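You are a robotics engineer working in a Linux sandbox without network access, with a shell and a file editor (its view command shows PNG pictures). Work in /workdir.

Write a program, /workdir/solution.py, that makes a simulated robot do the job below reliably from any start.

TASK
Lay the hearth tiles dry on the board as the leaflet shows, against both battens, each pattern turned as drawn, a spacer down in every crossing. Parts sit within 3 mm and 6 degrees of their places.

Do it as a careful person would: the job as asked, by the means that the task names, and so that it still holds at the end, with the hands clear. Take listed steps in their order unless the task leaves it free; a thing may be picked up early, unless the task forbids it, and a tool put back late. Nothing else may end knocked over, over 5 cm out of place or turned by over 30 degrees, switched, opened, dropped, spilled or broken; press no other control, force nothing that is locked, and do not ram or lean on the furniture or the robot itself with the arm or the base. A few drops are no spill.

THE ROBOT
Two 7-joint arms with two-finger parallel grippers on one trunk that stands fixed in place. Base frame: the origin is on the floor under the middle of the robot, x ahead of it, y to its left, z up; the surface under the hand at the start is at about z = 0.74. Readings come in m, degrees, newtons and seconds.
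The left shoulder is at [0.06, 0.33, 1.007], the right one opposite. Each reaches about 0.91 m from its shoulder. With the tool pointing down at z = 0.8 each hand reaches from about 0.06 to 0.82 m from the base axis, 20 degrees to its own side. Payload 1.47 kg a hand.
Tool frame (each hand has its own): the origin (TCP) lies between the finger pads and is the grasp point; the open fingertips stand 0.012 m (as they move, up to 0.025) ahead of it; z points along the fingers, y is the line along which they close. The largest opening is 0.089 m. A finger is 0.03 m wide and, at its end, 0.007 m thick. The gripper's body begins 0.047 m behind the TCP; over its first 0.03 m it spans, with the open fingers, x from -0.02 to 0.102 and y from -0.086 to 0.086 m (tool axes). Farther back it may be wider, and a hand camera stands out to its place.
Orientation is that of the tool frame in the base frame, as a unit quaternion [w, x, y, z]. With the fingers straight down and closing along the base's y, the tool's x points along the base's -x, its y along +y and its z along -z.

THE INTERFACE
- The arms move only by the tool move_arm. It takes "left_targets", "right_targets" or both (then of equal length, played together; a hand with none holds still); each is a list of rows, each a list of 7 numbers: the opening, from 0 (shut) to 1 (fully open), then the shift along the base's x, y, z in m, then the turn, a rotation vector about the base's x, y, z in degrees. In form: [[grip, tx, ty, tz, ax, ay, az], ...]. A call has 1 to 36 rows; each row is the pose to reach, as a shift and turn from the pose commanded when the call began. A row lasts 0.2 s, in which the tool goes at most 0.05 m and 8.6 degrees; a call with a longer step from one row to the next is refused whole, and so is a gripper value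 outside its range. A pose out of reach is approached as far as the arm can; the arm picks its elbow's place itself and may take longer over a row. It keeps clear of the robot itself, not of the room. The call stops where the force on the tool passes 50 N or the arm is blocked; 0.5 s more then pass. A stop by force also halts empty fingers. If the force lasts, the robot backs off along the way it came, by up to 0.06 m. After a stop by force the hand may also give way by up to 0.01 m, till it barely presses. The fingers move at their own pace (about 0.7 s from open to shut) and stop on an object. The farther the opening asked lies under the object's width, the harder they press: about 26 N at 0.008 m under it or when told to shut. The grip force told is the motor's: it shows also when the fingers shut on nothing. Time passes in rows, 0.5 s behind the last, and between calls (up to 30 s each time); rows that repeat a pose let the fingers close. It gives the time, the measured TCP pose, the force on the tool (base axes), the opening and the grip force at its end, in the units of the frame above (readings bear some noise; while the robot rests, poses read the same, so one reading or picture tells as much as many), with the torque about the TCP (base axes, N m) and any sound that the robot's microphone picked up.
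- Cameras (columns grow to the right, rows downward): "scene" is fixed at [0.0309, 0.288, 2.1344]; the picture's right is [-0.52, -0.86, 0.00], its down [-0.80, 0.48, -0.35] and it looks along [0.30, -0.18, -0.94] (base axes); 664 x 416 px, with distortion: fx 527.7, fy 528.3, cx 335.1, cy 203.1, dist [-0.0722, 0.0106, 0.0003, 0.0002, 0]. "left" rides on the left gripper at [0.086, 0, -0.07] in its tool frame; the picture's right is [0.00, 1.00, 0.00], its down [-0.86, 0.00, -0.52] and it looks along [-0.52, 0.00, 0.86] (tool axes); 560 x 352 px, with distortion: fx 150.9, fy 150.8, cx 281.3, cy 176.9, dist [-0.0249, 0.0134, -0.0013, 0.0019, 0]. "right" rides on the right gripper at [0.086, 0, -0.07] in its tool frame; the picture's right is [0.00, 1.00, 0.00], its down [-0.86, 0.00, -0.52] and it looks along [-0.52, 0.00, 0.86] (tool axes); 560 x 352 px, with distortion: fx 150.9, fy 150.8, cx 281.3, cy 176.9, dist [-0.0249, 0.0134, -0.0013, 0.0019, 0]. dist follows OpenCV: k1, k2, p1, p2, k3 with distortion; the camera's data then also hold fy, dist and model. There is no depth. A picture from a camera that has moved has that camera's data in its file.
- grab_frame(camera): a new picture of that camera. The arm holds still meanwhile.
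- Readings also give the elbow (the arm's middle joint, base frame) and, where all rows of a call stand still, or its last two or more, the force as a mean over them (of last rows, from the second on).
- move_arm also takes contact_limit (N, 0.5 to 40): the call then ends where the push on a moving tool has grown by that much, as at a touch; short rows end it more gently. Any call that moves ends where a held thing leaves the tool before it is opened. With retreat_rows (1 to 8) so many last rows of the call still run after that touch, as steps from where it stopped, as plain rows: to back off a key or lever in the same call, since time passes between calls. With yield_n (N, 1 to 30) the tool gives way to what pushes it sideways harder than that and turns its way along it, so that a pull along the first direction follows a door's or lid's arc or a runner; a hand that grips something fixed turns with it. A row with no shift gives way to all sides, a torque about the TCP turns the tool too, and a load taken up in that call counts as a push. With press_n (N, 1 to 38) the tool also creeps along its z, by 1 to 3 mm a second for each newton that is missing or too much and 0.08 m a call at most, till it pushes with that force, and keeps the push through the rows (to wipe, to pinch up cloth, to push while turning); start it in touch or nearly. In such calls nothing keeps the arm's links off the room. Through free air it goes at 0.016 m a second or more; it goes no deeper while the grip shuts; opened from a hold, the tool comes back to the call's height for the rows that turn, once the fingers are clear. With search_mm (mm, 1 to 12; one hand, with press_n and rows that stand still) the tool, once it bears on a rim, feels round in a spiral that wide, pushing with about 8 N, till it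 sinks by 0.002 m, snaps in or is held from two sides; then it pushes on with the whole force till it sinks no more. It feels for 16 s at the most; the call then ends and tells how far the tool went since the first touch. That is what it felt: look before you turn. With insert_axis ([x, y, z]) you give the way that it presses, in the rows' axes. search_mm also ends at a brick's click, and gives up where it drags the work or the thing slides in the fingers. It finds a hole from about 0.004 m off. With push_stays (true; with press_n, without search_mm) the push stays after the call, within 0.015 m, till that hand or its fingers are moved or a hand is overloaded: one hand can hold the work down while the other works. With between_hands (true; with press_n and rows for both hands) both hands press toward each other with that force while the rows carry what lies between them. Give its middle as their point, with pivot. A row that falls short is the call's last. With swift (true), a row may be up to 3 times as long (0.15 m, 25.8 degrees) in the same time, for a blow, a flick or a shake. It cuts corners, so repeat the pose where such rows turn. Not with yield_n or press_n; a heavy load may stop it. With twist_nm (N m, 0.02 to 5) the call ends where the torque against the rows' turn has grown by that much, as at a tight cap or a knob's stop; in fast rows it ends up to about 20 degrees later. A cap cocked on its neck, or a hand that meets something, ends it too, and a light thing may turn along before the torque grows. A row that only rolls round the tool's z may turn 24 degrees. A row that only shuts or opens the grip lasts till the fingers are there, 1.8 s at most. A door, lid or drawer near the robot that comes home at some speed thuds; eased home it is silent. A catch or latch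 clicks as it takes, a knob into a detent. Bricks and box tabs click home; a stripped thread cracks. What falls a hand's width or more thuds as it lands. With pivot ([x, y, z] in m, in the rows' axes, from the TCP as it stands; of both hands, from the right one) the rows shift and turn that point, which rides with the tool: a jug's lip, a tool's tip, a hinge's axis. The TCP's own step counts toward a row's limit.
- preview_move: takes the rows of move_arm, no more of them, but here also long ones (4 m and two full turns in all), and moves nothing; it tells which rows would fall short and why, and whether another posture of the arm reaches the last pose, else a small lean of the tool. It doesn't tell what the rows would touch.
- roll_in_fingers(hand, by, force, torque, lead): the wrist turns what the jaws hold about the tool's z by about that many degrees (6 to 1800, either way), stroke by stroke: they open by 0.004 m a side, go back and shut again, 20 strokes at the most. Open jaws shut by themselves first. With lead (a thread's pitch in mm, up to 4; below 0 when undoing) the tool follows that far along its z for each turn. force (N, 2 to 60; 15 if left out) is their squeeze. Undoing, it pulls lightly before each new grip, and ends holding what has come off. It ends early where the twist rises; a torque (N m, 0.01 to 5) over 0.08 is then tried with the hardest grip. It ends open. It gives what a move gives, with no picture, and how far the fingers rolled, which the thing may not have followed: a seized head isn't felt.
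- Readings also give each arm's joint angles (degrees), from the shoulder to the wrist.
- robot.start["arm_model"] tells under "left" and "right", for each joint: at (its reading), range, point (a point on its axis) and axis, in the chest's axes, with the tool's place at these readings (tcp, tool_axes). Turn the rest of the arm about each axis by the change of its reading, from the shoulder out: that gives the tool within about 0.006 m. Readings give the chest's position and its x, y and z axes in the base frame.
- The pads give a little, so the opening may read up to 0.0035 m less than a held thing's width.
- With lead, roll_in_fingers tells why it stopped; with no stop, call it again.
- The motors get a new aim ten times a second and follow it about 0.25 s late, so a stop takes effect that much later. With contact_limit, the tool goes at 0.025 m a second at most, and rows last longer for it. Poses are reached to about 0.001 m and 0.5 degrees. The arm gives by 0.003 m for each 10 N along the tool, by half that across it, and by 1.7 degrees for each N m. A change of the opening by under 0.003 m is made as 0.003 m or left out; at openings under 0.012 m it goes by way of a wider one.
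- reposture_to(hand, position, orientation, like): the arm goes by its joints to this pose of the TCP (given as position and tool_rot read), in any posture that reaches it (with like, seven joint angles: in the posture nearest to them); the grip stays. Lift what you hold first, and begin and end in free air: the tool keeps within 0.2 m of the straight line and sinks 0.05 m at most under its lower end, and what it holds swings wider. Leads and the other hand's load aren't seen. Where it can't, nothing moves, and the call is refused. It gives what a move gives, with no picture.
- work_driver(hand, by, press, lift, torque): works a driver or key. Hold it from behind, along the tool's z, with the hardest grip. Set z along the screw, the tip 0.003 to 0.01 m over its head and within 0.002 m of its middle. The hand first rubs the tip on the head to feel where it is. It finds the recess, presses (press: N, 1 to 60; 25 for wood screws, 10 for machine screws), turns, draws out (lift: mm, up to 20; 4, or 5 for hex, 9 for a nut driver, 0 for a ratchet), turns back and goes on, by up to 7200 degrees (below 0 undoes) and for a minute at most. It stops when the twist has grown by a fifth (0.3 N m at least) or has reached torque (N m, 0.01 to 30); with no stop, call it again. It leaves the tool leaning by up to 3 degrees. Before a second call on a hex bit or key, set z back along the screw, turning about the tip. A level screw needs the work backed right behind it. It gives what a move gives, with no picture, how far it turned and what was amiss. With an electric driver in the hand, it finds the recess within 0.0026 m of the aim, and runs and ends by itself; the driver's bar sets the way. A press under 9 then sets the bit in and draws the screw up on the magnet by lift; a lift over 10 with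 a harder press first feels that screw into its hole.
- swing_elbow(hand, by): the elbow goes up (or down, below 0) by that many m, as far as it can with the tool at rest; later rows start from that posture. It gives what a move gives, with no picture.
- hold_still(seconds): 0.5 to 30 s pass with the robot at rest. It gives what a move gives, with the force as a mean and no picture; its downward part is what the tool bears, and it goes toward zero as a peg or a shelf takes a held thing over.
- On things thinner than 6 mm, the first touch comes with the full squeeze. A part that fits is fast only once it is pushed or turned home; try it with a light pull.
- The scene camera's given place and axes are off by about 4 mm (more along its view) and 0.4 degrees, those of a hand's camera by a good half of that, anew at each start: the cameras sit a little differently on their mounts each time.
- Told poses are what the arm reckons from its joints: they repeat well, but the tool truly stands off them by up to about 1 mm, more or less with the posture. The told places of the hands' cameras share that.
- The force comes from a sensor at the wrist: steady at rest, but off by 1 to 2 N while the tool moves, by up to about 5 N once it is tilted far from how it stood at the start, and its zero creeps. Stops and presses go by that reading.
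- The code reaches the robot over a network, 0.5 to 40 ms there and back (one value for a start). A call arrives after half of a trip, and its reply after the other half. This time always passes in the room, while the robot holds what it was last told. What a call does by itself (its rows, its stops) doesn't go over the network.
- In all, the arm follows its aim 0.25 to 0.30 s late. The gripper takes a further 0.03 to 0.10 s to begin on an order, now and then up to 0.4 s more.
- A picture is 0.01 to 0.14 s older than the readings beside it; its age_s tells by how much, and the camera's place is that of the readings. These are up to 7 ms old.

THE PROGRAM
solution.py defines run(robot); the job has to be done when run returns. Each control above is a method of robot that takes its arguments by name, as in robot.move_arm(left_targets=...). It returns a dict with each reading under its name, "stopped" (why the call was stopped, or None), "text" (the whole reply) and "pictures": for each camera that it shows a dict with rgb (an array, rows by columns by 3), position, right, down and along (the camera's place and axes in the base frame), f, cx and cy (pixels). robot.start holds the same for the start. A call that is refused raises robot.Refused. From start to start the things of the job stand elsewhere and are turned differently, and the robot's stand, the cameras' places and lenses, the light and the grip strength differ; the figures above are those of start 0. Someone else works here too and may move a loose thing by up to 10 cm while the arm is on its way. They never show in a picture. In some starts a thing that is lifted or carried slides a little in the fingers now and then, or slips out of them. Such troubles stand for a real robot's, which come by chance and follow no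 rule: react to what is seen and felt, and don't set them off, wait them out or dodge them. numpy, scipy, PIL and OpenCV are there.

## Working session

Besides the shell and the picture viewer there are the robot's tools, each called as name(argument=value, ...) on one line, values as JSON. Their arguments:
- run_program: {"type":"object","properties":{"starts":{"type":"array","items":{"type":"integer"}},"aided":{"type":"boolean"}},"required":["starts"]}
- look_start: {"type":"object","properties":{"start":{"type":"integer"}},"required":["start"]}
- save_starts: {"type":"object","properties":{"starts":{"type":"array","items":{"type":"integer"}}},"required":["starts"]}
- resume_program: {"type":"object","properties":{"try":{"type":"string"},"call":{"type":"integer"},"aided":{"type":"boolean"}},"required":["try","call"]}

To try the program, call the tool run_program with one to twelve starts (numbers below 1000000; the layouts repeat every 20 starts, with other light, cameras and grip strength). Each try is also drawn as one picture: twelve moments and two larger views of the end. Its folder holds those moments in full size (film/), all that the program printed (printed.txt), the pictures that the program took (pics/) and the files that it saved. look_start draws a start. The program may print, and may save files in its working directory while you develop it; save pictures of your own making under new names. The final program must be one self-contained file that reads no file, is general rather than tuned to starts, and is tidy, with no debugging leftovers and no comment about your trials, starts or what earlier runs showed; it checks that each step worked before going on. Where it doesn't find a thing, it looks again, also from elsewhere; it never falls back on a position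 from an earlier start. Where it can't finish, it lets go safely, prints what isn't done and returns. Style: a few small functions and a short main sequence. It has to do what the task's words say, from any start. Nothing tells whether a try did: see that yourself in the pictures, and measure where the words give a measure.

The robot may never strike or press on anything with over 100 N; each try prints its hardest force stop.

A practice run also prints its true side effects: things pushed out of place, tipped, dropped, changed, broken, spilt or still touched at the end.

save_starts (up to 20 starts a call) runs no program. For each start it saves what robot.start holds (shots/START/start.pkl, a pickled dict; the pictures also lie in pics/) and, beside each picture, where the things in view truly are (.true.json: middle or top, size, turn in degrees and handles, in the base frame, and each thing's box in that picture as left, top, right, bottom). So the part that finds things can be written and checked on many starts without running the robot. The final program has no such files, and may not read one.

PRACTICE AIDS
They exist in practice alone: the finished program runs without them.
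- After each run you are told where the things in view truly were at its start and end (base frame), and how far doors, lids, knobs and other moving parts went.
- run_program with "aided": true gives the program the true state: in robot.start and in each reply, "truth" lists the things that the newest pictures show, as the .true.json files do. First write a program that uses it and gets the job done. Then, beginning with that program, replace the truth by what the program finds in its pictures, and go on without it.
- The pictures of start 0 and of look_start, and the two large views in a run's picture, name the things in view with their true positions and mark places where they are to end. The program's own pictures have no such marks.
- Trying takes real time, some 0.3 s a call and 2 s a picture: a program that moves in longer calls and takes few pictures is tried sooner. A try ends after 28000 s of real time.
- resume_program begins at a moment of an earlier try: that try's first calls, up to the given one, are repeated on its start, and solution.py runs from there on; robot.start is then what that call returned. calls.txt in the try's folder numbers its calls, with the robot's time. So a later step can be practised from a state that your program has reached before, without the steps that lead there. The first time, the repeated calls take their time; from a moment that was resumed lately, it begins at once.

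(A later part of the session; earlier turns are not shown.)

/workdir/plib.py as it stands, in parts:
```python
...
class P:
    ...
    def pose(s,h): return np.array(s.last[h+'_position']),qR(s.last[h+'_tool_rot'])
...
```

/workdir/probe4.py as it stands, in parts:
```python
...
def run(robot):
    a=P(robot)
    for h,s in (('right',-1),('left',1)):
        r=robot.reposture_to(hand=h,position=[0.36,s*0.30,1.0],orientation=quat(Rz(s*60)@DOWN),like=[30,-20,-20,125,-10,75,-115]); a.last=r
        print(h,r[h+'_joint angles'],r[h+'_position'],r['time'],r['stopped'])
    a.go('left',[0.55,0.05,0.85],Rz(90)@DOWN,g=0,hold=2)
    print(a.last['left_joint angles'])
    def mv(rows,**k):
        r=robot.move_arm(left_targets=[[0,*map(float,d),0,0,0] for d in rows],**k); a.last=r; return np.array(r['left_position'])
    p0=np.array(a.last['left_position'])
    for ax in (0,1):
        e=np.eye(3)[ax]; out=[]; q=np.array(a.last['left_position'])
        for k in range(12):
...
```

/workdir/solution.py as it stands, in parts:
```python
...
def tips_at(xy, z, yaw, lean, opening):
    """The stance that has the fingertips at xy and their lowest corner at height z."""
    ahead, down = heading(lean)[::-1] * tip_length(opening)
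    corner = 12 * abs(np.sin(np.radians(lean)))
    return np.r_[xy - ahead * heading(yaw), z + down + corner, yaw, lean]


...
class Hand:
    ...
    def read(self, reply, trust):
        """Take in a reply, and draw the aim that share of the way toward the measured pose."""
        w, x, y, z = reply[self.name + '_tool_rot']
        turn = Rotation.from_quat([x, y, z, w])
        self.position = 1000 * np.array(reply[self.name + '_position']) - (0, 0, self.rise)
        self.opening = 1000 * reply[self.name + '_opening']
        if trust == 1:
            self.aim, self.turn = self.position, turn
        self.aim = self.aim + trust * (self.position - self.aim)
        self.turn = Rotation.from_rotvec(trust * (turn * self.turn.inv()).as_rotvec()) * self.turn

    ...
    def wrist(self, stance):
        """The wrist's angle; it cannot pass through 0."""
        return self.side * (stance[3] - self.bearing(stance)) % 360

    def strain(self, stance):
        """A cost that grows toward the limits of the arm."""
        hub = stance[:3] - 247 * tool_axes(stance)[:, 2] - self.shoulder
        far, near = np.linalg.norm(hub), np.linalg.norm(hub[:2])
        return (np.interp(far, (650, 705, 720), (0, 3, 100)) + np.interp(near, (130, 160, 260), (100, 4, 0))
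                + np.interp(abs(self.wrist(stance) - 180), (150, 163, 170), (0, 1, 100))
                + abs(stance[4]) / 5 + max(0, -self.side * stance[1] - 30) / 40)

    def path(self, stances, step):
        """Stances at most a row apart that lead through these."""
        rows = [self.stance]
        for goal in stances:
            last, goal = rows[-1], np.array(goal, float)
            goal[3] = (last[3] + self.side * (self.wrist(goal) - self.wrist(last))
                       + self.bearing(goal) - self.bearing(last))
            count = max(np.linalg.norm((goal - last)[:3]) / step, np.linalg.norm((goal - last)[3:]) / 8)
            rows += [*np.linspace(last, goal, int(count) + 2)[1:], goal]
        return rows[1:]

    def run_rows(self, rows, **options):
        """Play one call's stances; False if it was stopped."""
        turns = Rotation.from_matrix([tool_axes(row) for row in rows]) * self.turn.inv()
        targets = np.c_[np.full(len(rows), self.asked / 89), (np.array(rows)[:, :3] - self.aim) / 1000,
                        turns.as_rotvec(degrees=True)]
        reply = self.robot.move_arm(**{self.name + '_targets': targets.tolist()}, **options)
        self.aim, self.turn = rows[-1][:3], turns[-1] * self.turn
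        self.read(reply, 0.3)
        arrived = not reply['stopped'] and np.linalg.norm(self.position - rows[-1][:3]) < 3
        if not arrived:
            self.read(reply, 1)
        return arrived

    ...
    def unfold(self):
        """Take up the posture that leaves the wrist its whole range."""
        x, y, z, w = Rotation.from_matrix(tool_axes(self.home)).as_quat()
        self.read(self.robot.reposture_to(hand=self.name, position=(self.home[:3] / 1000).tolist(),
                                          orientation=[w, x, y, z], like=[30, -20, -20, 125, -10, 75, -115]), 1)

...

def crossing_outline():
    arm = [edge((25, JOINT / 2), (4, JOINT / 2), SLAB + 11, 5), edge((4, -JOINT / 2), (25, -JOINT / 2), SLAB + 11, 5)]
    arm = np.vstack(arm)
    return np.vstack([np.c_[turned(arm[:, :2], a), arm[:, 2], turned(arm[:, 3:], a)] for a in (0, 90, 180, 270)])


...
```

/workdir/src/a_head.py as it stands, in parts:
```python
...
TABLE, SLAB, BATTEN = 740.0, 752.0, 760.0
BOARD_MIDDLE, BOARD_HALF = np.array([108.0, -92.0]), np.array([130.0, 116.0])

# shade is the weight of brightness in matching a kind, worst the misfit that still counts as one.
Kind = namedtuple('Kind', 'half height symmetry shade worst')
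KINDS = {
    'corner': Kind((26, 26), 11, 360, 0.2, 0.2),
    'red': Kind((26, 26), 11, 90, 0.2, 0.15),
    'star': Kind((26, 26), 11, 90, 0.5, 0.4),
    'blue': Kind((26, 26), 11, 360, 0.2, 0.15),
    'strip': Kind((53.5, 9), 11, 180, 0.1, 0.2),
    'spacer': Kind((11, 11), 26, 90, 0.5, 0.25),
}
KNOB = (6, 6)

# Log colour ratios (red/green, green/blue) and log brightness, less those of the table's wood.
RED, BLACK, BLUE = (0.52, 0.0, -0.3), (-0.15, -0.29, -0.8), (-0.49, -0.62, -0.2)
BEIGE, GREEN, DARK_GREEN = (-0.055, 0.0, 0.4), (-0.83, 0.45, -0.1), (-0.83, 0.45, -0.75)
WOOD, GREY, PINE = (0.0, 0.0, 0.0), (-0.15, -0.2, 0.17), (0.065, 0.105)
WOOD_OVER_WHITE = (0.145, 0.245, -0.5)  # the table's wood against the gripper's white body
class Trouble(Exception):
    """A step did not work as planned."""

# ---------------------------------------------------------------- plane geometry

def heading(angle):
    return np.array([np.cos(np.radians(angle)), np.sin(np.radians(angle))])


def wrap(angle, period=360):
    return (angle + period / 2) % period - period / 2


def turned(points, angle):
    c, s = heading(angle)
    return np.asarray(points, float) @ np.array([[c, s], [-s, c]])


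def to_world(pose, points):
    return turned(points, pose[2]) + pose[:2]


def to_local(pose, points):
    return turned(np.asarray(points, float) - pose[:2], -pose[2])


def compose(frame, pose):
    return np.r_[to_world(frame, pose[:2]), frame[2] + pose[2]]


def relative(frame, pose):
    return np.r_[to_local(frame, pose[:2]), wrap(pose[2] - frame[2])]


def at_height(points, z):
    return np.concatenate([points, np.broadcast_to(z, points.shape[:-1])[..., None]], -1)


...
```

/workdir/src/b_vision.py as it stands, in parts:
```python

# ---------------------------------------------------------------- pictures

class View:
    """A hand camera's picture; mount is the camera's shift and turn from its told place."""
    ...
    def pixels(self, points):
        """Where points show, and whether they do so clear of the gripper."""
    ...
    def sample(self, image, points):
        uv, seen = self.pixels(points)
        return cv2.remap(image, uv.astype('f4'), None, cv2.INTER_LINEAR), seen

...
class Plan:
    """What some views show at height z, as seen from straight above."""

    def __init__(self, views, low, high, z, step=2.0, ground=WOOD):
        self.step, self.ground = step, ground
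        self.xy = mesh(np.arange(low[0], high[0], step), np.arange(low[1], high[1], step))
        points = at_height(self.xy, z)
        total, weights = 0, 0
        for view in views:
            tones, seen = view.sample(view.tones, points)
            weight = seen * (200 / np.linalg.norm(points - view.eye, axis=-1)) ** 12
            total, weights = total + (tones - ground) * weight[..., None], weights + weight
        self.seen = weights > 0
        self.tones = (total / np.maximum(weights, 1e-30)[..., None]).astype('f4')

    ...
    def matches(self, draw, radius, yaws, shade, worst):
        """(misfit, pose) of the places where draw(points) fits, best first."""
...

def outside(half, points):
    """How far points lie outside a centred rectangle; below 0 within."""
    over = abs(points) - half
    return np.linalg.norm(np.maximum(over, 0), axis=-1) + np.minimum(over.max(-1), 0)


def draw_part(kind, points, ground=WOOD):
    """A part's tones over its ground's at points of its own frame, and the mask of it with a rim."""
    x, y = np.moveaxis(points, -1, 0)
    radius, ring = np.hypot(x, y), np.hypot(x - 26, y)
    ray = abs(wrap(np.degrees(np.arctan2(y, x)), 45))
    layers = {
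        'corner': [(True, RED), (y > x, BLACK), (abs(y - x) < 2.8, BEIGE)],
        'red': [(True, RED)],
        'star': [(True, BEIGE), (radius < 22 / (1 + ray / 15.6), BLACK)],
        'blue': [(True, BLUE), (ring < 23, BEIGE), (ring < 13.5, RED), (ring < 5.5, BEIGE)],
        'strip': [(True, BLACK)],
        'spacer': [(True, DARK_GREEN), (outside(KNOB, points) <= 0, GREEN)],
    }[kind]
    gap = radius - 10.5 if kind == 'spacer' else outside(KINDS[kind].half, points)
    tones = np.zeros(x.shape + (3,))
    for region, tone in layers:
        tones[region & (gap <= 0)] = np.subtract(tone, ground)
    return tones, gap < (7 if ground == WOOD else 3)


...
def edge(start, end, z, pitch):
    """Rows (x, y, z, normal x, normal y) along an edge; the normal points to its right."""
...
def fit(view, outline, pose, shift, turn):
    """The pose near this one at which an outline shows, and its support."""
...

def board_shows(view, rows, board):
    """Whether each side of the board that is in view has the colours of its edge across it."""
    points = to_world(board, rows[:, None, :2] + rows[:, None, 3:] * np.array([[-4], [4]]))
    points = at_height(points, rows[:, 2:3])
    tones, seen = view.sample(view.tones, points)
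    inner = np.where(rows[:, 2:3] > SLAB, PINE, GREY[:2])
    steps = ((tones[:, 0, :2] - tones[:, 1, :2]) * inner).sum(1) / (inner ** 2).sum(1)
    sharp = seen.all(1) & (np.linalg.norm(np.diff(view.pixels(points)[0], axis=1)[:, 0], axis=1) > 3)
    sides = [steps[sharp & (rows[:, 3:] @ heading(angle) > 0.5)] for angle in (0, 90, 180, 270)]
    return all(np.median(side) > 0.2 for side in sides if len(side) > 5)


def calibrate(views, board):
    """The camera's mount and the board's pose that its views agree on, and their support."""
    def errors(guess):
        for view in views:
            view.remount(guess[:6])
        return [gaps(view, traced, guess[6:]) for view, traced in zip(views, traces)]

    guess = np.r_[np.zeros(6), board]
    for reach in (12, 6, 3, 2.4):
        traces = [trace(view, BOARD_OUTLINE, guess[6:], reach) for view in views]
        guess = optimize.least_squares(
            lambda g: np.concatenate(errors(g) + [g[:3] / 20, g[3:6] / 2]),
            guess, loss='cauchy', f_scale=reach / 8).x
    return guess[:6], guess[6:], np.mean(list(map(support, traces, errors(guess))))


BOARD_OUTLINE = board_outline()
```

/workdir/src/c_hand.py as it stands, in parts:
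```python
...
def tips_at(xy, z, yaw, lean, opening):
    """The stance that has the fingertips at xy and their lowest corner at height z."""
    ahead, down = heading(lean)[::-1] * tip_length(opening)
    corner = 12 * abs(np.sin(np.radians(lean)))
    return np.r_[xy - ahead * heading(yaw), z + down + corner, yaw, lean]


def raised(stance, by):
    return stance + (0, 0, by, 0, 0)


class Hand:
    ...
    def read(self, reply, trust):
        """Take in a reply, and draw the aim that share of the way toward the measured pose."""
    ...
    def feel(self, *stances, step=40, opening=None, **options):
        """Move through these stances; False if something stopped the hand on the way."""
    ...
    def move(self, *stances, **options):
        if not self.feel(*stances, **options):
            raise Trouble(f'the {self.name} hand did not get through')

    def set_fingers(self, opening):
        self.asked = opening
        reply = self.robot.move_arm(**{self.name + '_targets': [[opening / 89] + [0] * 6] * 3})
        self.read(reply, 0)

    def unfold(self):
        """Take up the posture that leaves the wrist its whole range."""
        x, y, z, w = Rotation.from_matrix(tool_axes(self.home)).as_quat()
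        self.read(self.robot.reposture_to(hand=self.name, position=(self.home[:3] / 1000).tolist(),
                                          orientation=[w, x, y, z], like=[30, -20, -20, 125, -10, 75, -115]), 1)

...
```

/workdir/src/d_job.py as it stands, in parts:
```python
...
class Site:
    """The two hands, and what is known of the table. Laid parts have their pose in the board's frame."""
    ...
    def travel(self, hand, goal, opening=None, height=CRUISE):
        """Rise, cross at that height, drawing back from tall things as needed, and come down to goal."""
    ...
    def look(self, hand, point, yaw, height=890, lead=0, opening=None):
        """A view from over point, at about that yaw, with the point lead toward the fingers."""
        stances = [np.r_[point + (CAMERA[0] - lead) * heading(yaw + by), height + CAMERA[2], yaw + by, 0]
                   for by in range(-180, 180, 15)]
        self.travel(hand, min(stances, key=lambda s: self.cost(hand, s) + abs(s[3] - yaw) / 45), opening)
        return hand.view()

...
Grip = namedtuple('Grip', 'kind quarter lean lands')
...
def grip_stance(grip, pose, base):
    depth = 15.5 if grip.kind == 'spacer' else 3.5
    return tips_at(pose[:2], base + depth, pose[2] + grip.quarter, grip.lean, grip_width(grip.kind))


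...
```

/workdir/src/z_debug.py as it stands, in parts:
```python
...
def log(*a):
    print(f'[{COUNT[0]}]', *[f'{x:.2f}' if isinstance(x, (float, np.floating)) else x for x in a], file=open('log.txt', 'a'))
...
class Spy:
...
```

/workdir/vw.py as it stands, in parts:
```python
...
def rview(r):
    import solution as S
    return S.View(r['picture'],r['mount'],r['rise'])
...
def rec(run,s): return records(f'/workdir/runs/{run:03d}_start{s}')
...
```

View /workdir/view/a.png

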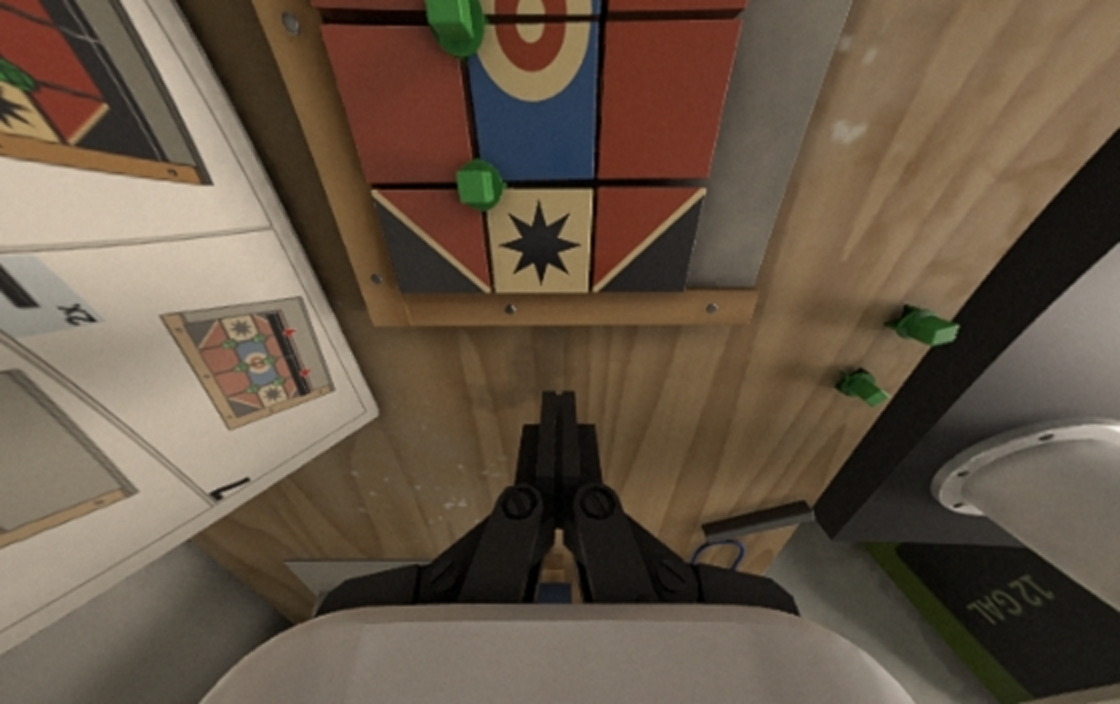

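View /workdir/view/leaf.png

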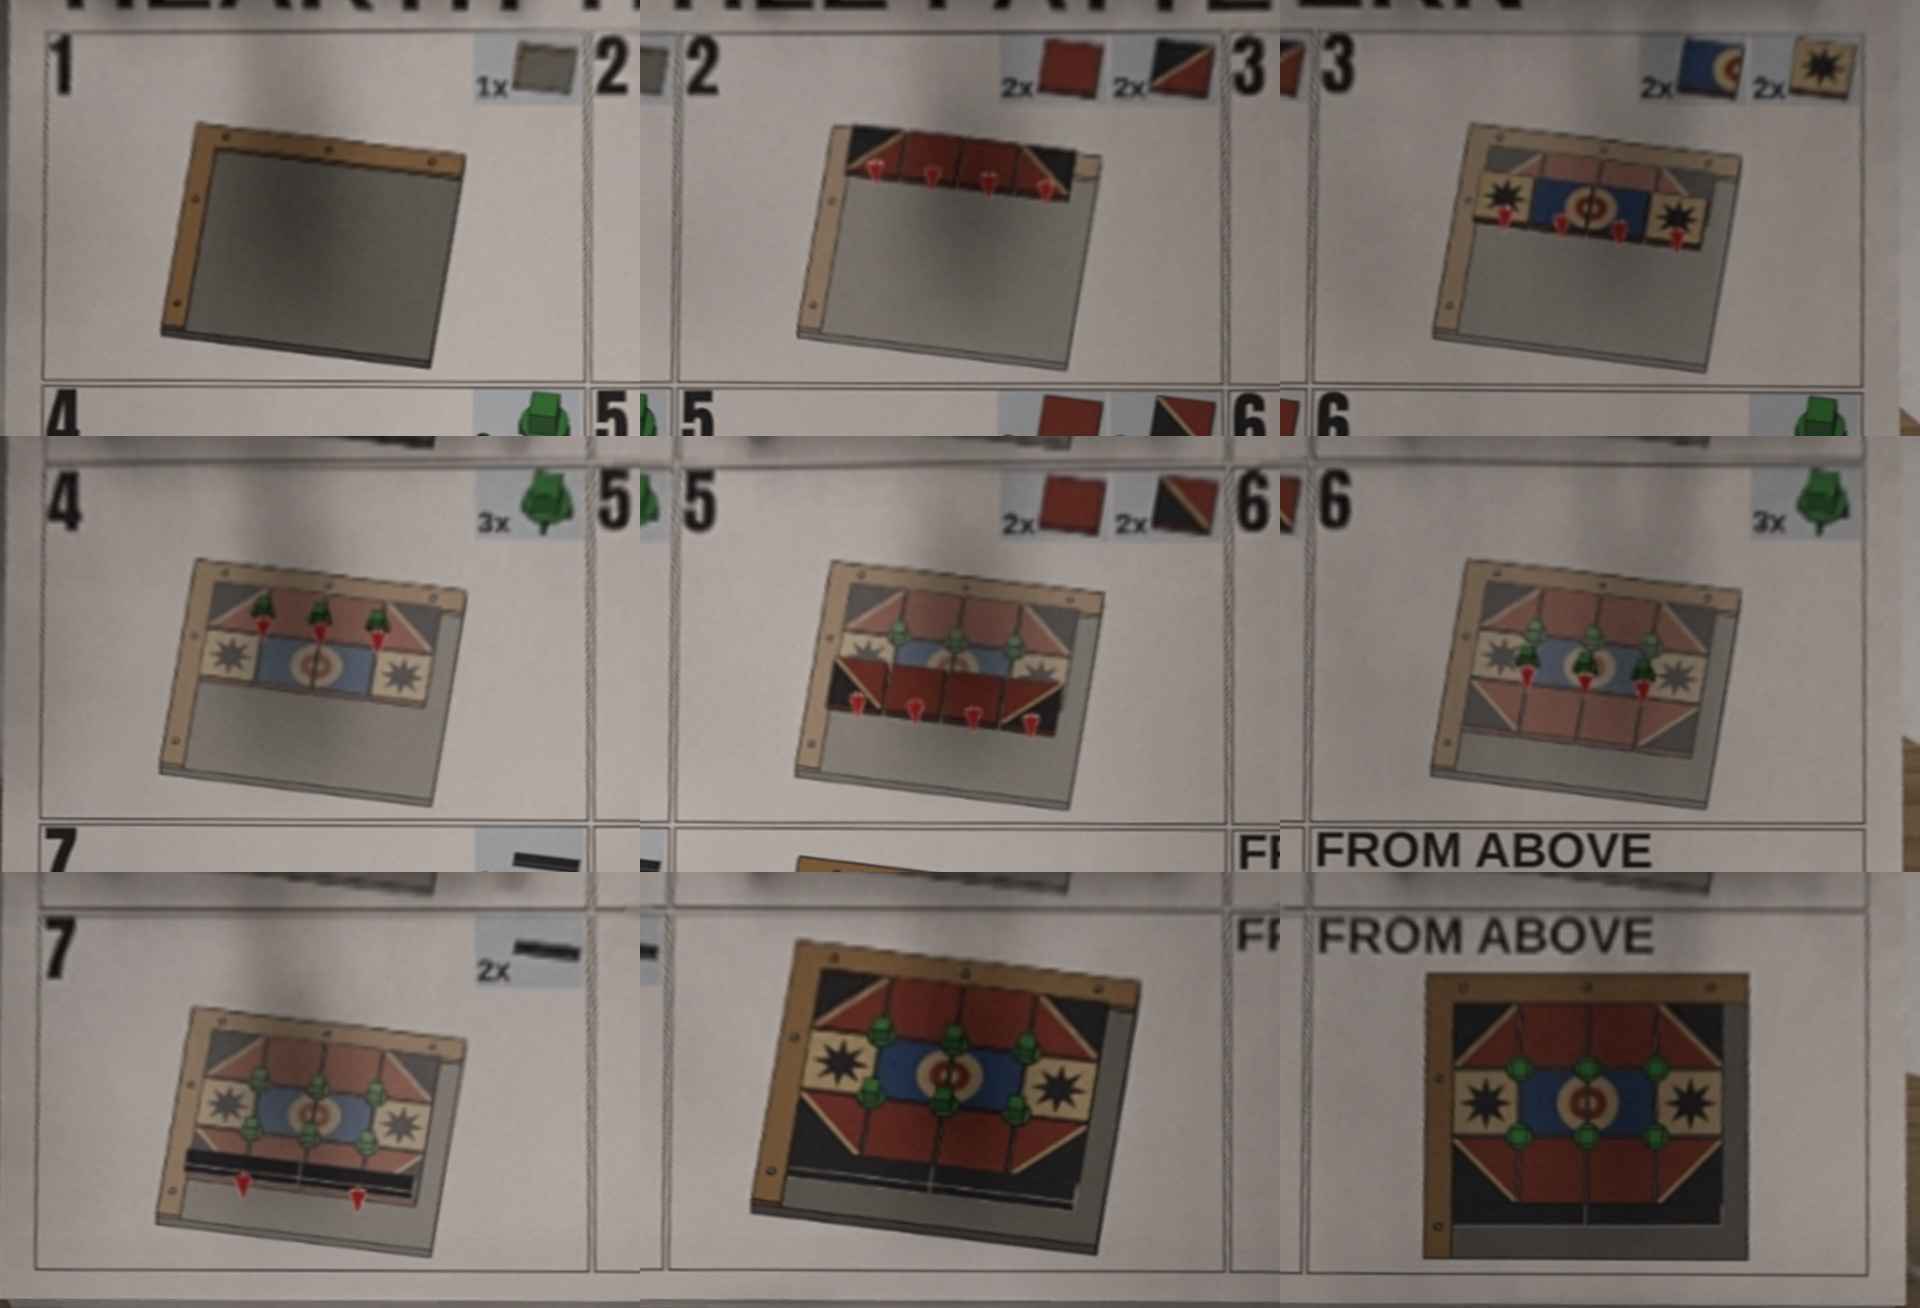

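```bash
cd /workdir && cat > src/x_drag.py <<'EOF'

def run(robot):
    robot = Spy(robot)
    site = Site(robot)
    hand = site.hands[0]
    hand.unfold()
    def truth(xy):
        T = robot.grab_frame(camera='right')['truth'] + robot.grab_frame(camera='scene')['truth']
        t = min((t for t in T if 'board' not in t['name']), key=lambda t: np.linalg.norm(np.array(t['centre'][:2]) * 1000 - xy))
        return np.r_[np.array(t['centre'][:2]) * 1000, t['yaw']]
    def drag(xy, z, press, by, yaw=-90):
        site.look(hand, xy, yaw, opening=0)
        p = truth(xy)
        s = tips_at(p[:2], z, yaw, 0, 0)
        site.travel(hand, raised(s, 6), 0)
        hand.feel(raised(s, -4), step=0.8, contact_limit=2)
        at = hand.stance
        log('touch', at - s)
        hand.move(raised(at, -press), step=0.5)
        f = robot.hold_still(seconds=0.5)['right_contact_force']
        goal = raised(at, -press) + (by[0], by[1], 0, by[2], 0)
        ok = hand.feel(*np.linspace(hand.stance, goal, 6)[1:], step=2)
        g = robot.hold_still(seconds=0.5)['right_contact_force']
        hand.move(raised(hand.stance, 10), step=2)
        site.look(hand, xy, yaw, opening=0)
        q = truth(p[:2] + by[:2])
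        log('drag', z, press, by, ok, f, g, '->', q - p)
        return q
    q = np.array([357., -262.])
    for press, by in ((0.5, (10, 0, 0)), (1.5, (0, 10, 0)), (1.5, (-10, -10, 20)), (2.5, (3, 0, 0)), (2.5, (0, 3, -10))):
        q = drag(q[:2], 751, press, np.array(by, float))
    # onto the slab
    grip = Grip('red', 0, 0, None)
    q[2] = wrap(q[2] + 90, 90) - 90
    take = grip_stance(grip, q, TABLE)
    site.travel(hand, raised(take, 30), 62); hand.move(take, step=3); hand.set_fingers(42)
    put = grip_stance(grip, np.array([470., 20., -90.]), SLAB)
    site.travel(hand, raised(put, 10)); hand.feel(raised(put, -3), step=1, contact_limit=3); hand.set_fingers(60)
    q = np.array([470., 20.])
    for press, by in ((0.5, (10, 0, 0)), (1.5, (0, 10, 0)), (1.5, (-10, -10, 20)), (2.5, (3, 0, 0)), (2.5, (0, 3, -10)), (1.0, (-3, 0, 0)), (1.0, (0, -3, 0)), (1.0, (0, 30, 0))):
        q = drag(q[:2], 763, press, np.array(by, float))
EOF
cat src/a_head.py src/b_vision.py src/c_hand.py src/d_job.py src/z_debug.py src/x_drag.py > solution.py
```

```text
(no output)
```

run_program(starts=[0], aided=true)

```text
start 0: the program crashed; ended at 67 s after 57 calls; force stops 0; side effects: none; picture: runs/019_start0/film.png
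truly, at the start (base frame, m): tile layout board middle [0.478, 0.046, 0.75], turned -90.0 degrees; black and red corner tile middle [0.523, 0.35, 0.745], turned -25.0 degrees; plain red tile middle [0.355, 0.251, 0.745], turned 1.0 degrees; plain red tile middle [0.357, -0.262, 0.745], turned 128.0 degrees; black and red corner tile middle [0.358, -0.132, 0.745], turned -82.0 degrees; beige star tile middle [0.586, -0.25, 0.745], turned -114.0 degrees; blue half rosette tile middle [0.566, 0.249, 0.745], turned -100.0 degrees; blue half rosette tile middle [0.458, -0.148, 0.745], turned -5.0 degrees; beige star tile middle [0.376, 0.376, 0.745], turned -93.0 degrees; black and red corner tile middle [0.446, 0.252, 0.745], turned -88.0 degrees; plain red tile middle [0.67, 0.333, 0.745], turned -31.0 degrees; plain red tile middle [0.482, -0.274, 0.745], turned -117.0 degrees; black and red corner tile middle [0.56, -0.167, 0.745], turned -2.0 degrees; green tile spacer middle [0.257, 0.23, 0.753], turned -125.0 degrees; green tile spacer middle [0.245, 0.181, 0.753], turned 20.0 degrees; green tile spacer middle [0.294, 0.109, 0.753], turned 68.0 degrees
truly, at the end (base frame, m): tile layout board middle [0.478, 0.046, 0.75], turned -90.0 degrees; black and red corner tile middle [0.523, 0.35, 0.745], turned -25.0 degrees; plain red tile middle [0.355, 0.251, 0.745], turned 1.0 degrees; plain red tile middle [0.288, -0.214, 0.745], turned 131.0 degrees; black and red corner tile middle [0.358, -0.132, 0.745], turned -82.0 degrees; beige star tile middle [0.586, -0.25, 0.745], turned -114.0 degrees; blue half rosette tile middle [0.566, 0.249, 0.745], turned -100.0 degrees; blue half rosette tile middle [0.458, -0.148, 0.745], turned -5.0 degrees; beige star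 tile middle [0.376, 0.376, 0.745], turned -93.0 degrees; black and red corner tile middle [0.446, 0.252, 0.745], turned -88.0 degrees; plain red tile middle [0.67, 0.333, 0.745], turned -31.0 degrees; plain red tile middle [0.482, -0.274, 0.745], turned -117.0 degrees; black and red corner tile middle [0.56, -0.167, 0.745], turned -2.0 degrees; green tile spacer middle [0.257, 0.23, 0.753], turned -125.0 degrees; green tile spacer middle [0.245, 0.181, 0.753], turned 20.0 degrees; green tile spacer middle [0.294, 0.109, 0.753], turned 68.0 degrees
Traceback (most recent call last):
  File "solution.py", line 1040, in run
    q = drag(q[:2], 751, press, np.array(by, float))
  File "solution.py", line 1033, in drag
    hand.move(raised(hand.stance, 10), step=2)
    ~~~~~~~~~^^^^^^^^^^^^^^^^^^^^^^^^^^^^^^^^^
  File "solution.py", line 458, in move
    raise Trouble(f'the {self.name} hand did not get through')
<run_path>.Trouble: the right hand did not get through
```

```bash
cd /workdir && cat runs/019_start0/log.txt; tail -8 runs/019_start0/calls.txt | cut -c1-400
```

```text
[7] touch [ 0.06  0.   -3.76  0.05  0.02]
[16] drag 751 0.50 [10.  0.  0.] True [0.0, 0.0, 0.1] [0.3, -0.2, -0.2] -> [-65.  44.  -1.]
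[22] touch [ 0.1  -0.1  -0.6   0.    0.08]
[31] drag 751 1.50 [ 0. 10.  0.] True [-0.8, -0.5, 3.4] [0.5, -2.3, 5.8] -> [ 0. 11.  0.]
[37] touch [-0.3   0.1  -0.5   0.16  0.08]
[46] drag 751 1.50 [-10. -10.  20.] True [-0.7, -0.4, 3.2] [0.4, 1.7, 4.4] -> [-7. -7.  4.]
[52] touch [ 0.1   0.1  -0.7  -0.32 -0.24]
50 53.4 s grab_frame
51 55.8 s move_arm
52 58.5 s move_arm
53 60.4 s move_arm
54 61.4 s hold_still
55 64.0 s move_arm
56 65.0 s hold_still
57 67.0 s move_arm
```

```bash
cd /workdir && python - <<'EOF'
s=open('src/x_drag.py').read()
a=s.index("        hand.move(raised(at, -press), step=0.5)"); b=s.index("        site.look(hand, xy, yaw, opening=0)\n        q =")
s=s[:a]+"""        goal = raised(at, -press) + (by[0], by[1], 0, by[2], 0)
        ok = hand.feel(raised(at, -press), goal, goal, raised(goal, 8), step=3)
        f = g = hand.position - goal[:3]
"""+s[b:]
s=s.replace("((0.5, (10, 0, 0)), (1.5, (0, 10, 0)), (1.5, (-10, -10, 20)), (2.5, (3, 0, 0)), (2.5, (0, 3, -10))):","((0.5, (10, 0, 0)), (2.5, (0, -10, 0)), (2.5, (10, -10, 20))):")
s=s.replace("((0.5, (10, 0, 0)), (1.5, (0, 10, 0)), (1.5, (-10, -10, 20)), (2.5, (3, 0, 0)), (2.5, (0, 3, -10)), (1.0, (-3, 0, 0)), (1.0, (0, -3, 0)), (1.0, (0, 30, 0)))","((1.5, (10, 0, 0)), (1.5, (0, 10, 0)), (1.5, (-10, -10, 0)), (1.5, (0, 0, 20)), (3, (0, 0, -20)), (2.5, (3, 0, 0)), (2.5, (0, 3, 0)), (1.5, (-3, 0, 0)), (1.5, (0, -3, 0)), (1.5, (0, 30, 0)), (3, (0, -30, 0)))")
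s=s.replace("        log('drag', z, press, by, ok, f, g, '->', q - p)","        log('drag', z, press, by, ok, f, '->', q - p)")
open('src/x_drag.py','w').write(s)
EOF
cat src/a_head.py src/b_vision.py src/c_hand.py src/d_job.py src/z_debug.py src/x_drag.py > solution.py
```

```text
(no output)
```

run_program(starts=[0], aided=true)

```text
start 0: the program ran to its end; ended at 171 s after 162 calls; force stops 0; side effects: none; picture: runs/020_start0/film.png
truly, at the start (base frame, m): tile layout board middle [0.478, 0.046, 0.75], turned -90.0 degrees; black and red corner tile middle [0.523, 0.35, 0.745], turned -25.0 degrees; plain red tile middle [0.355, 0.251, 0.745], turned 1.0 degrees; plain red tile middle [0.357, -0.262, 0.745], turned 128.0 degrees; black and red corner tile middle [0.358, -0.132, 0.745], turned -82.0 degrees; beige star tile middle [0.586, -0.25, 0.745], turned -114.0 degrees; blue half rosette tile middle [0.566, 0.249, 0.745], turned -100.0 degrees; blue half rosette tile middle [0.458, -0.148, 0.745], turned -5.0 degrees; beige star tile middle [0.376, 0.376, 0.745], turned -93.0 degrees; black and red corner tile middle [0.446, 0.252, 0.745], turned -88.0 degrees; plain red tile middle [0.67, 0.333, 0.745], turned -31.0 degrees; plain red tile middle [0.482, -0.274, 0.745], turned -117.0 degrees; black and red corner tile middle [0.56, -0.167, 0.745], turned -2.0 degrees; green tile spacer middle [0.257, 0.23, 0.753], turned -125.0 degrees; green tile spacer middle [0.245, 0.181, 0.753], turned 20.0 degrees; green tile spacer middle [0.294, 0.109, 0.753], turned 68.0 degrees
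truly, at the end (base frame, m): tile layout board middle [0.478, 0.046, 0.75], turned -90.0 degrees; black and red corner tile middle [0.523, 0.35, 0.745], turned -25.0 degrees; plain red tile middle [0.355, 0.251, 0.745], turned 1.0 degrees; plain red tile middle [0.469, 0.018, 0.758], turned 180.0 degrees; black and red corner tile middle [0.358, -0.132, 0.745], turned -82.0 degrees; beige star tile middle [0.586, -0.25, 0.745], turned -114.0 degrees; blue half rosette tile middle [0.566, 0.249, 0.745], turned -100.0 degrees; blue half rosette tile middle [0.458, -0.148, 0.745], turned -5.0 degrees; beige star tile middle [0.376, 0.376, 0.745], turned -93.0 degrees; black and red corner tile middle [0.446, 0.252, 0.745], turned -88.0 degrees; plain red tile middle [0.67, 0.333, 0.745], turned -31.0 degrees; plain red tile middle [0.482, -0.274, 0.745], turned -117.0 degrees; black and red corner tile middle [0.56, -0.167, 0.745], turned -2.0 degrees; green tile spacer middle [0.257, 0.23, 0.753], turned -125.0 degrees; green tile spacer middle [0.245, 0.181, 0.753], turned 20.0 degrees; green tile spacer middle [0.294, 0.109, 0.753], turned 68.0 degrees
```

```bash
cd /workdir && cat runs/020_start0/log.txt
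```

```text
[7] touch [ 0.1   0.4  -0.5   0.16  0.24]
[12] drag 751 0.50 [10.  0.  0.] True [0.4 0.2 7.8] -> [9. 1. 0.]
[18] touch [-0.3  -0.4  -0.5   0.16 -0.08]
[23] drag 751 2.50 [  0. -10.   0.] True [0.3 0.7 7.8] -> [  0. -10.   0.]
[29] touch [ 0.4   0.   -0.7  -0.16 -0.08]
[34] drag 751 2.50 [ 10. -10.  20.] True [-0.2 -0.1  7.9] -> [ 9. -8. 10.]
[47] touch [0.2  0.   0.4  0.   0.08]
[52] drag 763 1.50 [10.  0.  0.] True [-0.4 -0.1  8. ] -> [9. 0. 0.]
[58] touch [-0.3  -0.1   0.4   0.16  0.16]
[63] drag 763 1.50 [ 0. 10.  0.] True [0.4 0.4 7.8] -> [ 0. 10.  0.]
[69] touch [ 0.    0.2   0.5   0.08 -0.24]
[74] drag 763 1.50 [-10. -10.   0.] True [ 0.4 -0.1  8.2] -> [-9. -9.  0.]
[80] touch [-0.2  -0.1   0.5   0.    0.08]
[85] drag 763 1.50 [ 0.  0. 20.] True [ 0.3 -0.2  8.2] -> [0. 0. 0.]
[91] touch [ 0.    0.1   0.3  -0.08  0.  ]
[96] drag 763 3 [  0.   0. -20.] True [0.1 0.4 8.2] -> [-1.  0.  0.]
[102] touch [-0.1  0.7  0.4  0.  -0. ]
[107] drag 763 2.50 [3. 0. 0.] True [ 0.1 -0.7  7.9] -> [ 2. -1.  0.]
[113] touch [0.   0.   0.3  0.   0.08]
[118] drag 763 2.50 [0. 3. 0.] True [0.3 0.1 7.6] -> [1. 2. 0.]
[124] touch [ 0.2  0.6  0.5  0.  -0. ]
[129] drag 763 1.50 [-3.  0.  0.] True [-0.6 -0.1  7.8] -> [-3.  0.  0.]
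[135] touch [ 0.4  -0.1   0.3  -0.08 -0.08]
[140] drag 763 1.50 [ 0. -3.  0.] True [-0.4 -0.1  7.9] -> [ 0. -3.  0.]
[146] touch [-0.1   0.1   0.3   0.    0.16]
[151] drag 763 1.50 [ 0. 30.  0.] True [0.2 0.2 8.1] -> [ 0. 30.  0.]
[157] touch [0.   0.   0.4  0.08 0.08]
[162] drag 763 3 [  0. -30.   0.] True [ 0.  -0.2  7.6] -> [  0. -31.   0.]
```

```bash
cd /workdir && cp -r src src_v1
python - <<'EOF'
import re
s=open('src/a_head.py').read()
s=s.replace("""BOARD_MIDDLE, BOARD_HALF = np.array([108.0, -92.0]), np.array([130.0, 116.0])
""","""BOARD_MIDDLE, BOARD_HALF = np.array([108.0, -92.0]), np.array([130.0, 116.0])
# The slab and the two battens, each as its pose, half sizes and top.
BOARD_BLOCKS = [((108, -92, 0), BOARD_HALF, SLAB), ((108, 12, 0), (130, 12), BATTEN), ((-11, -92, 0), (11, 116), BATTEN)]
JOINT = 3.3
""")
s=s.replace("Kind((53.5, 9), 11,","Kind((53.5, 9), 14,")
s=s.replace("""KNOB = (6, 6)
""","""KNOB = (6, 6)
SEAT = SLAB + 2.4  # the foot of a spacer whose disc rests on the tiles

# base is the height of the middle of a part's underside, tilt a rotation vector about x and y.
Part = namedtuple('Part', 'kind pose base tilt', defaults=[TABLE, (0.0, 0.0)])
""")
s=s.replace("WOOD, GREY, PINE = (0.0, 0.0, 0.0), (-0.15, -0.2, 0.17), (0.065, 0.105)","WOOD, GREY, SHADOW, PINE = (0.0, 0.0, 0.0), (-0.15, -0.2, 0.17), (-0.1, -0.15, -0.6), (0.065, 0.105)")
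s=s.replace("# ---------------------------------------------------------------- plane geometry","# ---------------------------------------------------------------- geometry")
s+='''

def tilting(tilt):
    return cv2.Rodrigues(np.radians([*tilt, 0.0]))[0]


def on_part(part, points, z):
    """Points of a part's own frame, that high over its underside, in the base frame."""
    return at_height(turned(points, part.pose[2]), z) @ tilting(part.tilt).T + (*part.pose[:2], part.base)


def outside(half, points):
    """How far points lie outside a centred rectangle; below 0 within."""
    over = abs(points) - half
    return np.linalg.norm(np.maximum(over, 0), axis=-1) + np.minimum(over.max(-1), 0)
'''
open('src/a_head.py','w').write(s)

s=open('src/b_vision.py').read()
a=s.index('def outside(half'); b=s.index('def draw_part')
s=s[:a]+s[b:]
s=s.replace("""    def __init__(self, views, low, high, z, step=2.0, ground=WOOD):
        self.step, self.ground = step, ground
""","""    def __init__(self, views, low, high, z, step=2.0):
        self.step = step
""").replace("total + (tones - ground) * weight[..., None]","total + tones * weight[..., None]")
s=s.replace("    return tones, gap < (7 if ground == WOOD else 3)\n",'''    return tones, gap < (7 if ground == WOOD else 2.5)


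def detail(tones, step, grain=0.6):
    """The lines and edges in tones that are sampled at that step, without the broad shading."""
    tones = tones.astype('f4')
    return cv2.GaussianBlur(tones, (0, 0), grain / step) - cv2.GaussianBlur(tones, (0, 0), (grain + 2.9) / step)


def draw_detail(kind, points, step, grain=0.6):
    """The detail of a part among others, and its mask."""
    tones, mask = draw_part(kind, points, GREY if kind == 'strip' else SHADOW)
    return detail(tones, step, grain), mask


def draw_crossing(points, step):
    """The detail of the dark joints between four tiles, and its mask."""
    across, along = abs(points).min(-1), abs(points).max(-1)
    joints = ((JOINT / 2 - across) / step + 0.5).clip(0, 1)
    return detail(joints[..., None] * (0, 0, -1), step), (across < 5) & (along < 22)
''')
a=s.index('def board_shows'); b=s.index('def calibrate')
s=s[:a]+'''def slab_shows(view, rows, board):
    """Whether each open side of the slab that is in view has grey within and wood without."""
    points = to_world(board, rows[:, None, :2] + rows[:, None, 3:] * np.array([[-4], [4]]))
    points = at_height(points, SLAB)
    tones, seen = view.sample(view.tones, points)
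    steps = (tones[:, 0, :2] - tones[:, 1, :2]) @ GREY[:2] / np.dot(GREY[:2], GREY[:2])
    sharp = seen.all(1) & (np.linalg.norm(np.diff(view.pixels(points)[0], axis=1)[:, 0], axis=1) > 3)
    sides = [steps[sharp & (rows[:, 3:] @ heading(angle) > 0.5)] for angle in (0, 270)]
    return all(np.median(side) > 0.2 for side in sides if len(side) > 5)


'''+s[b:]
open('src/b_vision.py','w').write(s)
EOF
cat > src/c_hand.py <<'EOF'


# ---------------------------------------------------------------- hands
# A stance is the TCP's (x, y, z, yaw, lean, roll). At yaw 0 the camera is on the robot's side of
# the fingers, which close along y; a lean swings the fingertips away from the camera.

CAMERA = np.array([86.0, 0.0, -70.0])
HULL = np.array([(x, y, z) for xs, half, z in (((-15, 15), 45, 25), ((-20, 102), 86, -47), ((-45, 120), 86, -130))
                 for x in np.linspace(*xs, 3) for y in (-half, 0, half)])
PAD, KNUCKLE = 6.45, 13.0  # a finger's thickness at its tip, and from 8 mm above that
CRUISE = 820.0


def tool_axes(stance):
    (c, s), (u, v), (p, q) = map(heading, stance[3:])
    return np.array([[-c * u, -s, c * v], [-s * u, c, s * v], [-v, 0, -u]]) @ [[1, 0, 0], [0, p, -q], [0, q, p]]


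def stance_of(position, axes):
    angles = np.arctan2(-axes[1, 0], -axes[0, 0]), np.arcsin(-axes[2, 0]), np.arctan2(-axes[2, 1], -axes[2, 2])
    return np.r_[position, np.degrees(angles)]


def tip_length(opening):
    return np.interp(opening, (0, 12, 52, 62, 89), (25, 25.5, 23.3, 21.2, 13))


def tips_at(xy, z, yaw, lean, opening):
    """The stance that has the fingertips at xy and their lowest corner at height z."""
    ahead, down = heading(lean)[::-1] * tip_length(opening)
    corner = 12 * abs(np.sin(np.radians(lean)))
    return np.r_[xy - ahead * heading(yaw), z + down + corner, yaw, lean, 0]


def raised(stance, by):
    return stance + (0, 0, by, 0, 0, 0)


def finger_prints(stance, opening):
    """Points on the fingertips, and on the knuckles above them."""
    tip, gap = tip_length(opening), opening / 2
    return np.array([(x, y * side, z) for x in np.linspace(-15, 15, 5) for side in (-1, 1) for y, z in (
        (gap, tip), (gap + PAD, tip), (gap + KNUCKLE, tip - 8))]) @ tool_axes(stance).T + stance[:3]


class Hand:
    def __init__(self, robot, name):
        self.robot, self.name, self.side = robot, name, 1 if name == 'left' else -1
        self.shoulder = np.array([60.0, 330.0 * self.side, 1007.0])
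        self.home = np.array([330.0, 420.0 * self.side, 990.0, 60.0 * self.side, 0.0, 0.0])
        self.mount, self.rise, self.asked, self.stopped = np.zeros(6), 0.0, 89.0, None
        self.read(robot.start, 1)

    def read(self, reply, trust):
        """Take in a reply, and draw the aim that share of the way toward the measured pose."""
        w, x, y, z = reply[self.name + '_tool_rot']
        turn = Rotation.from_quat([x, y, z, w])
        self.position = 1000 * np.array(reply[self.name + '_position']) - (0, 0, self.rise)
        self.opening = 1000 * reply[self.name + '_opening']
        self.joints = reply[self.name + '_joint angles']
        if trust == 1:
            self.aim, self.turn = self.position, turn
        self.aim = self.aim + trust * (self.position - self.aim)
        self.turn = Rotation.from_rotvec(trust * (turn * self.turn.inv()).as_rotvec()) * self.turn

    @property
    def stance(self):
        return stance_of(self.aim, self.turn.as_matrix())

    @property
    def holds(self):
        return self.opening > self.asked + 4

    @property
    def wound_up(self):
        """Whether the shoulder's joints have wandered toward their limits."""
        return max(abs(self.joints[0]), abs(self.joints[2])) > 125

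    def bearing(self, point):
        return np.degrees(np.arctan2(point[1] - self.shoulder[1], point[0] - self.shoulder[0]))

    def wrist(self, stance):
        """The wrist's angle; it cannot pass through 0."""
        return self.side * (stance[3] - self.bearing(stance)) % 360

    def strain(self, stance):
        """A cost that grows toward the limits of the arm."""
        hub = stance[:3] - 247 * tool_axes(stance)[:, 2] - self.shoulder
        far, near = np.linalg.norm(hub), np.linalg.norm(hub[:2])
        return (np.interp(far, (650, 705, 720), (0, 3, 100)) + np.interp(near, (130, 160, 260), (100, 4, 0))
                + np.interp(abs(self.wrist(stance) - 180), (150, 163, 170), (0, 1, 100))
                + np.hypot(*stance[4:]) / 5 + max(0, -self.side * stance[1] - 30) / 40)

    def path(self, stances, step):
        """Stances at most a row apart that lead through these."""
        rows = [self.stance]
        for goal in stances:
            last, goal = rows[-1], np.array(goal, float)
            goal[3] = (last[3] + self.side * (self.wrist(goal) - self.wrist(last))
                       + self.bearing(goal) - self.bearing(last))
            count = max(np.linalg.norm((goal - last)[:3]) / step, abs(goal - last)[3:].sum() / 8.3)
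            rows += [*np.linspace(last, goal, int(count) + 2)[1:], goal]
        return rows[1:]

    def run_rows(self, rows, **options):
        """Play one call's stances; False if the hand did not get to the last."""
        turns = Rotation.from_matrix([tool_axes(row) for row in rows]) * self.turn.inv()
        targets = np.c_[np.full(len(rows), self.asked / 89), (np.array(rows)[:, :3] - self.aim) / 1000,
                        turns.as_rotvec(degrees=True)]
        reply = self.robot.move_arm(**{self.name + '_targets': targets.tolist()}, **options)
        self.aim, self.turn, self.stopped = rows[-1][:3], turns[-1] * self.turn, reply['stopped']
        self.read(reply, 0.3)
        arrived = not self.stopped and np.linalg.norm(self.position - rows[-1][:3]) < 3
        if not arrived:
            self.read(reply, 1)
        return arrived

    def feel(self, *stances, step=40, opening=None, **options):
        """Move through these stances, catching up once if the arm lags; False if it was stopped."""
        if opening is not None:
            self.asked = opening
        rows = self.path(stances, step)
        while rows:
            count = 36 if np.ptp([row[3] for row in [self.stance] + rows[:36]]) < 160 else 20
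            batch, rows = rows[:count], rows[count:]
            if not self.run_rows(batch, **options):
                if not self.stopped: log('  SHORT', self.name, self.position - batch[-1][:3], self.joints)
                if self.stopped or not self.run_rows(self.path(batch[-1:], step)[:20], **options):
                    return False
        return True

    def move(self, *stances, **options):
        if not self.feel(*stances, **options):
            raise Trouble(f'the {self.name} hand did not get through')

    def touch(self, stance, margin):
        """Feel down to a stance and that margin beyond; gives how far above it the hand was stopped."""
        free = self.feel(raised(stance, -margin), step=0.9, contact_limit=3)
        return -np.inf if free else self.position[2] - stance[2]

    def set_fingers(self, opening):
        self.asked = opening
        reply = self.robot.move_arm(**{self.name + '_targets': [[opening / 89] + [0] * 6] * 3})
        self.read(reply, 0)

    def unfold(self):
        """Take up the posture that leaves the wrist its whole range."""
        x, y, z, w = Rotation.from_matrix(tool_axes(self.home)).as_quat()
        self.read(self.robot.reposture_to(hand=self.name, position=(self.home[:3] / 1000).tolist(),
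                                          orientation=[w, x, y, z], like=[30, -20, -20, 125, -10, 75, -115]), 1)

    def view(self):
        return View(self.robot.grab_frame(camera=self.name)['pictures'][self.name], self.mount, self.rise)
EOF
cat src/a_head.py src/b_vision.py src/c_hand.py > solution.py
cat > t6.py <<'EOF'
from vw import *
from solution import *
np.set_printoptions(precision=2, suppress=True, linewidth=200)
s_=np.array([1,2,3,40,12,-7.]); print(stance_of(s_[:3],tool_axes(s_)))
# crossing template vs edge fit
def crossing_outline():
    arm = [edge((25, JOINT / 2), (4, JOINT / 2), SLAB + 11, 5), edge((4, -JOINT / 2), (25, -JOINT / 2), SLAB + 11, 5)]
    arm = np.vstack(arm)
    return np.vstack([np.c_[turned(arm[:, :2], a), arm[:, 2], turned(arm[:, 3:], a)] for a in (0, 90, 180, 270)])
import pickle, __main__
for s in (0,4):
  for r in rec(15,s):
    if r['label']=='crossing':
        v=rview(r); w=compose(r['board'],r['place'])
        plan=Plan([v],w[:2]-36,w[:2]+36,763,0.3); plan.tones=detail(plan.tones,0.3)
        ms=[m for m in plan.matches(lambda p:draw_crossing(p,0.3),30,w[2]+np.arange(-3,3.1,1),3,0.9) if np.linalg.norm(m[1][:2]-w[:2])<6]
        q,ag=fit(v,crossing_outline(),ms[0][1],.5,1)
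        print(s,[round(float(m[0]),2) for m in ms],relative(r['board'],ms[0][1])-r['place'],relative(r['board'],q)-r['place'],round(ag,2))
# board check
A=[];B=[]
rng=np.random.default_rng(0)
for s in (0,2,3,4):
  for r in rec(15,s):
    if r['label'] in('landed','held','crossing'):
        v=rview(r); b=r['board']; rows=BOARD_OUTLINE
        share=(SLAB+11-rows[:,2:3])/(v.eye[2]-rows[:,2:3]); over=rows[:,:2]+share*(to_local(b,v.eye[:2])-rows[:,:2])
        hid=[outside(KINDS[k].half,to_local(p,over))<7 for k,p,_ in r['laid']+[(r['kind'],r['pose'],0)]]
        rows=rows[~np.any(hid,axis=0)]
        q,ag=fit(v,rows,b,2,.6); A.append((r['label']=='held',ag,slab_shows(v,rows,q)))
        b2=b+np.r_[heading(rng.uniform(0,360))*rng.uniform(10,60),rng.uniform(-3,3)]
        q,ag=fit(v,rows,b2,2,.6); B.append((r['label']=='held',ag,slab_shows(v,rows,q)))
for M in (np.array(A),np.array(B)):
    for h in (0,1):
        m=M[M[:,0]==h]; print(h,len(m),np.percentile(m[:,1],[0,5,50,95,100]),m[:,2].mean(), np.sort(m[m[:,2]>0,1])[-3:])
EOF
python t6.py
```

```text
[ 1.  2.  3. 40. 12. -7.]
0 [0.1] [-0.3  0.   1. ] [-0.51 -0.04  0.6 ] 0.78
0 [0.15] [-0.  0.  0.] [-0.25  0.06  0.03] 0.62
0 [0.14] [-0.3 -0.3  0. ] [-0.25 -0.17 -0.13] 0.81
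4 [0.17] [ 0.25 -0.62  0.  ] [-0.46 -0.8   0.05] 0.88
4 [0.14, 0.42] [-0.2  -2.69  1.  ] [-0.24 -2.47  0.33] 1.0
4 [0.14] [0.32 0.28 0.  ] [0.17 0.46 0.25] 1.0
4 [0.09] [-0.6   0.05  1.  ] [-0.51 -0.04  0.31] 0.88
0 123 [0.79 0.9  1.   1.   1.  ] 1.0 [1. 1. 1.]
1 45 [0.83 0.88 0.97 1.   1.  ] 1.0 [1. 1. 1.]
0 123 [0.04 0.12 0.31 0.65 0.9 ] 0.18699186991869918 [0.74 0.76 0.86]
1 45 [0.07 0.13 0.28 0.54 0.7 ] 0.2 [0.41 0.5  0.7 ]
```

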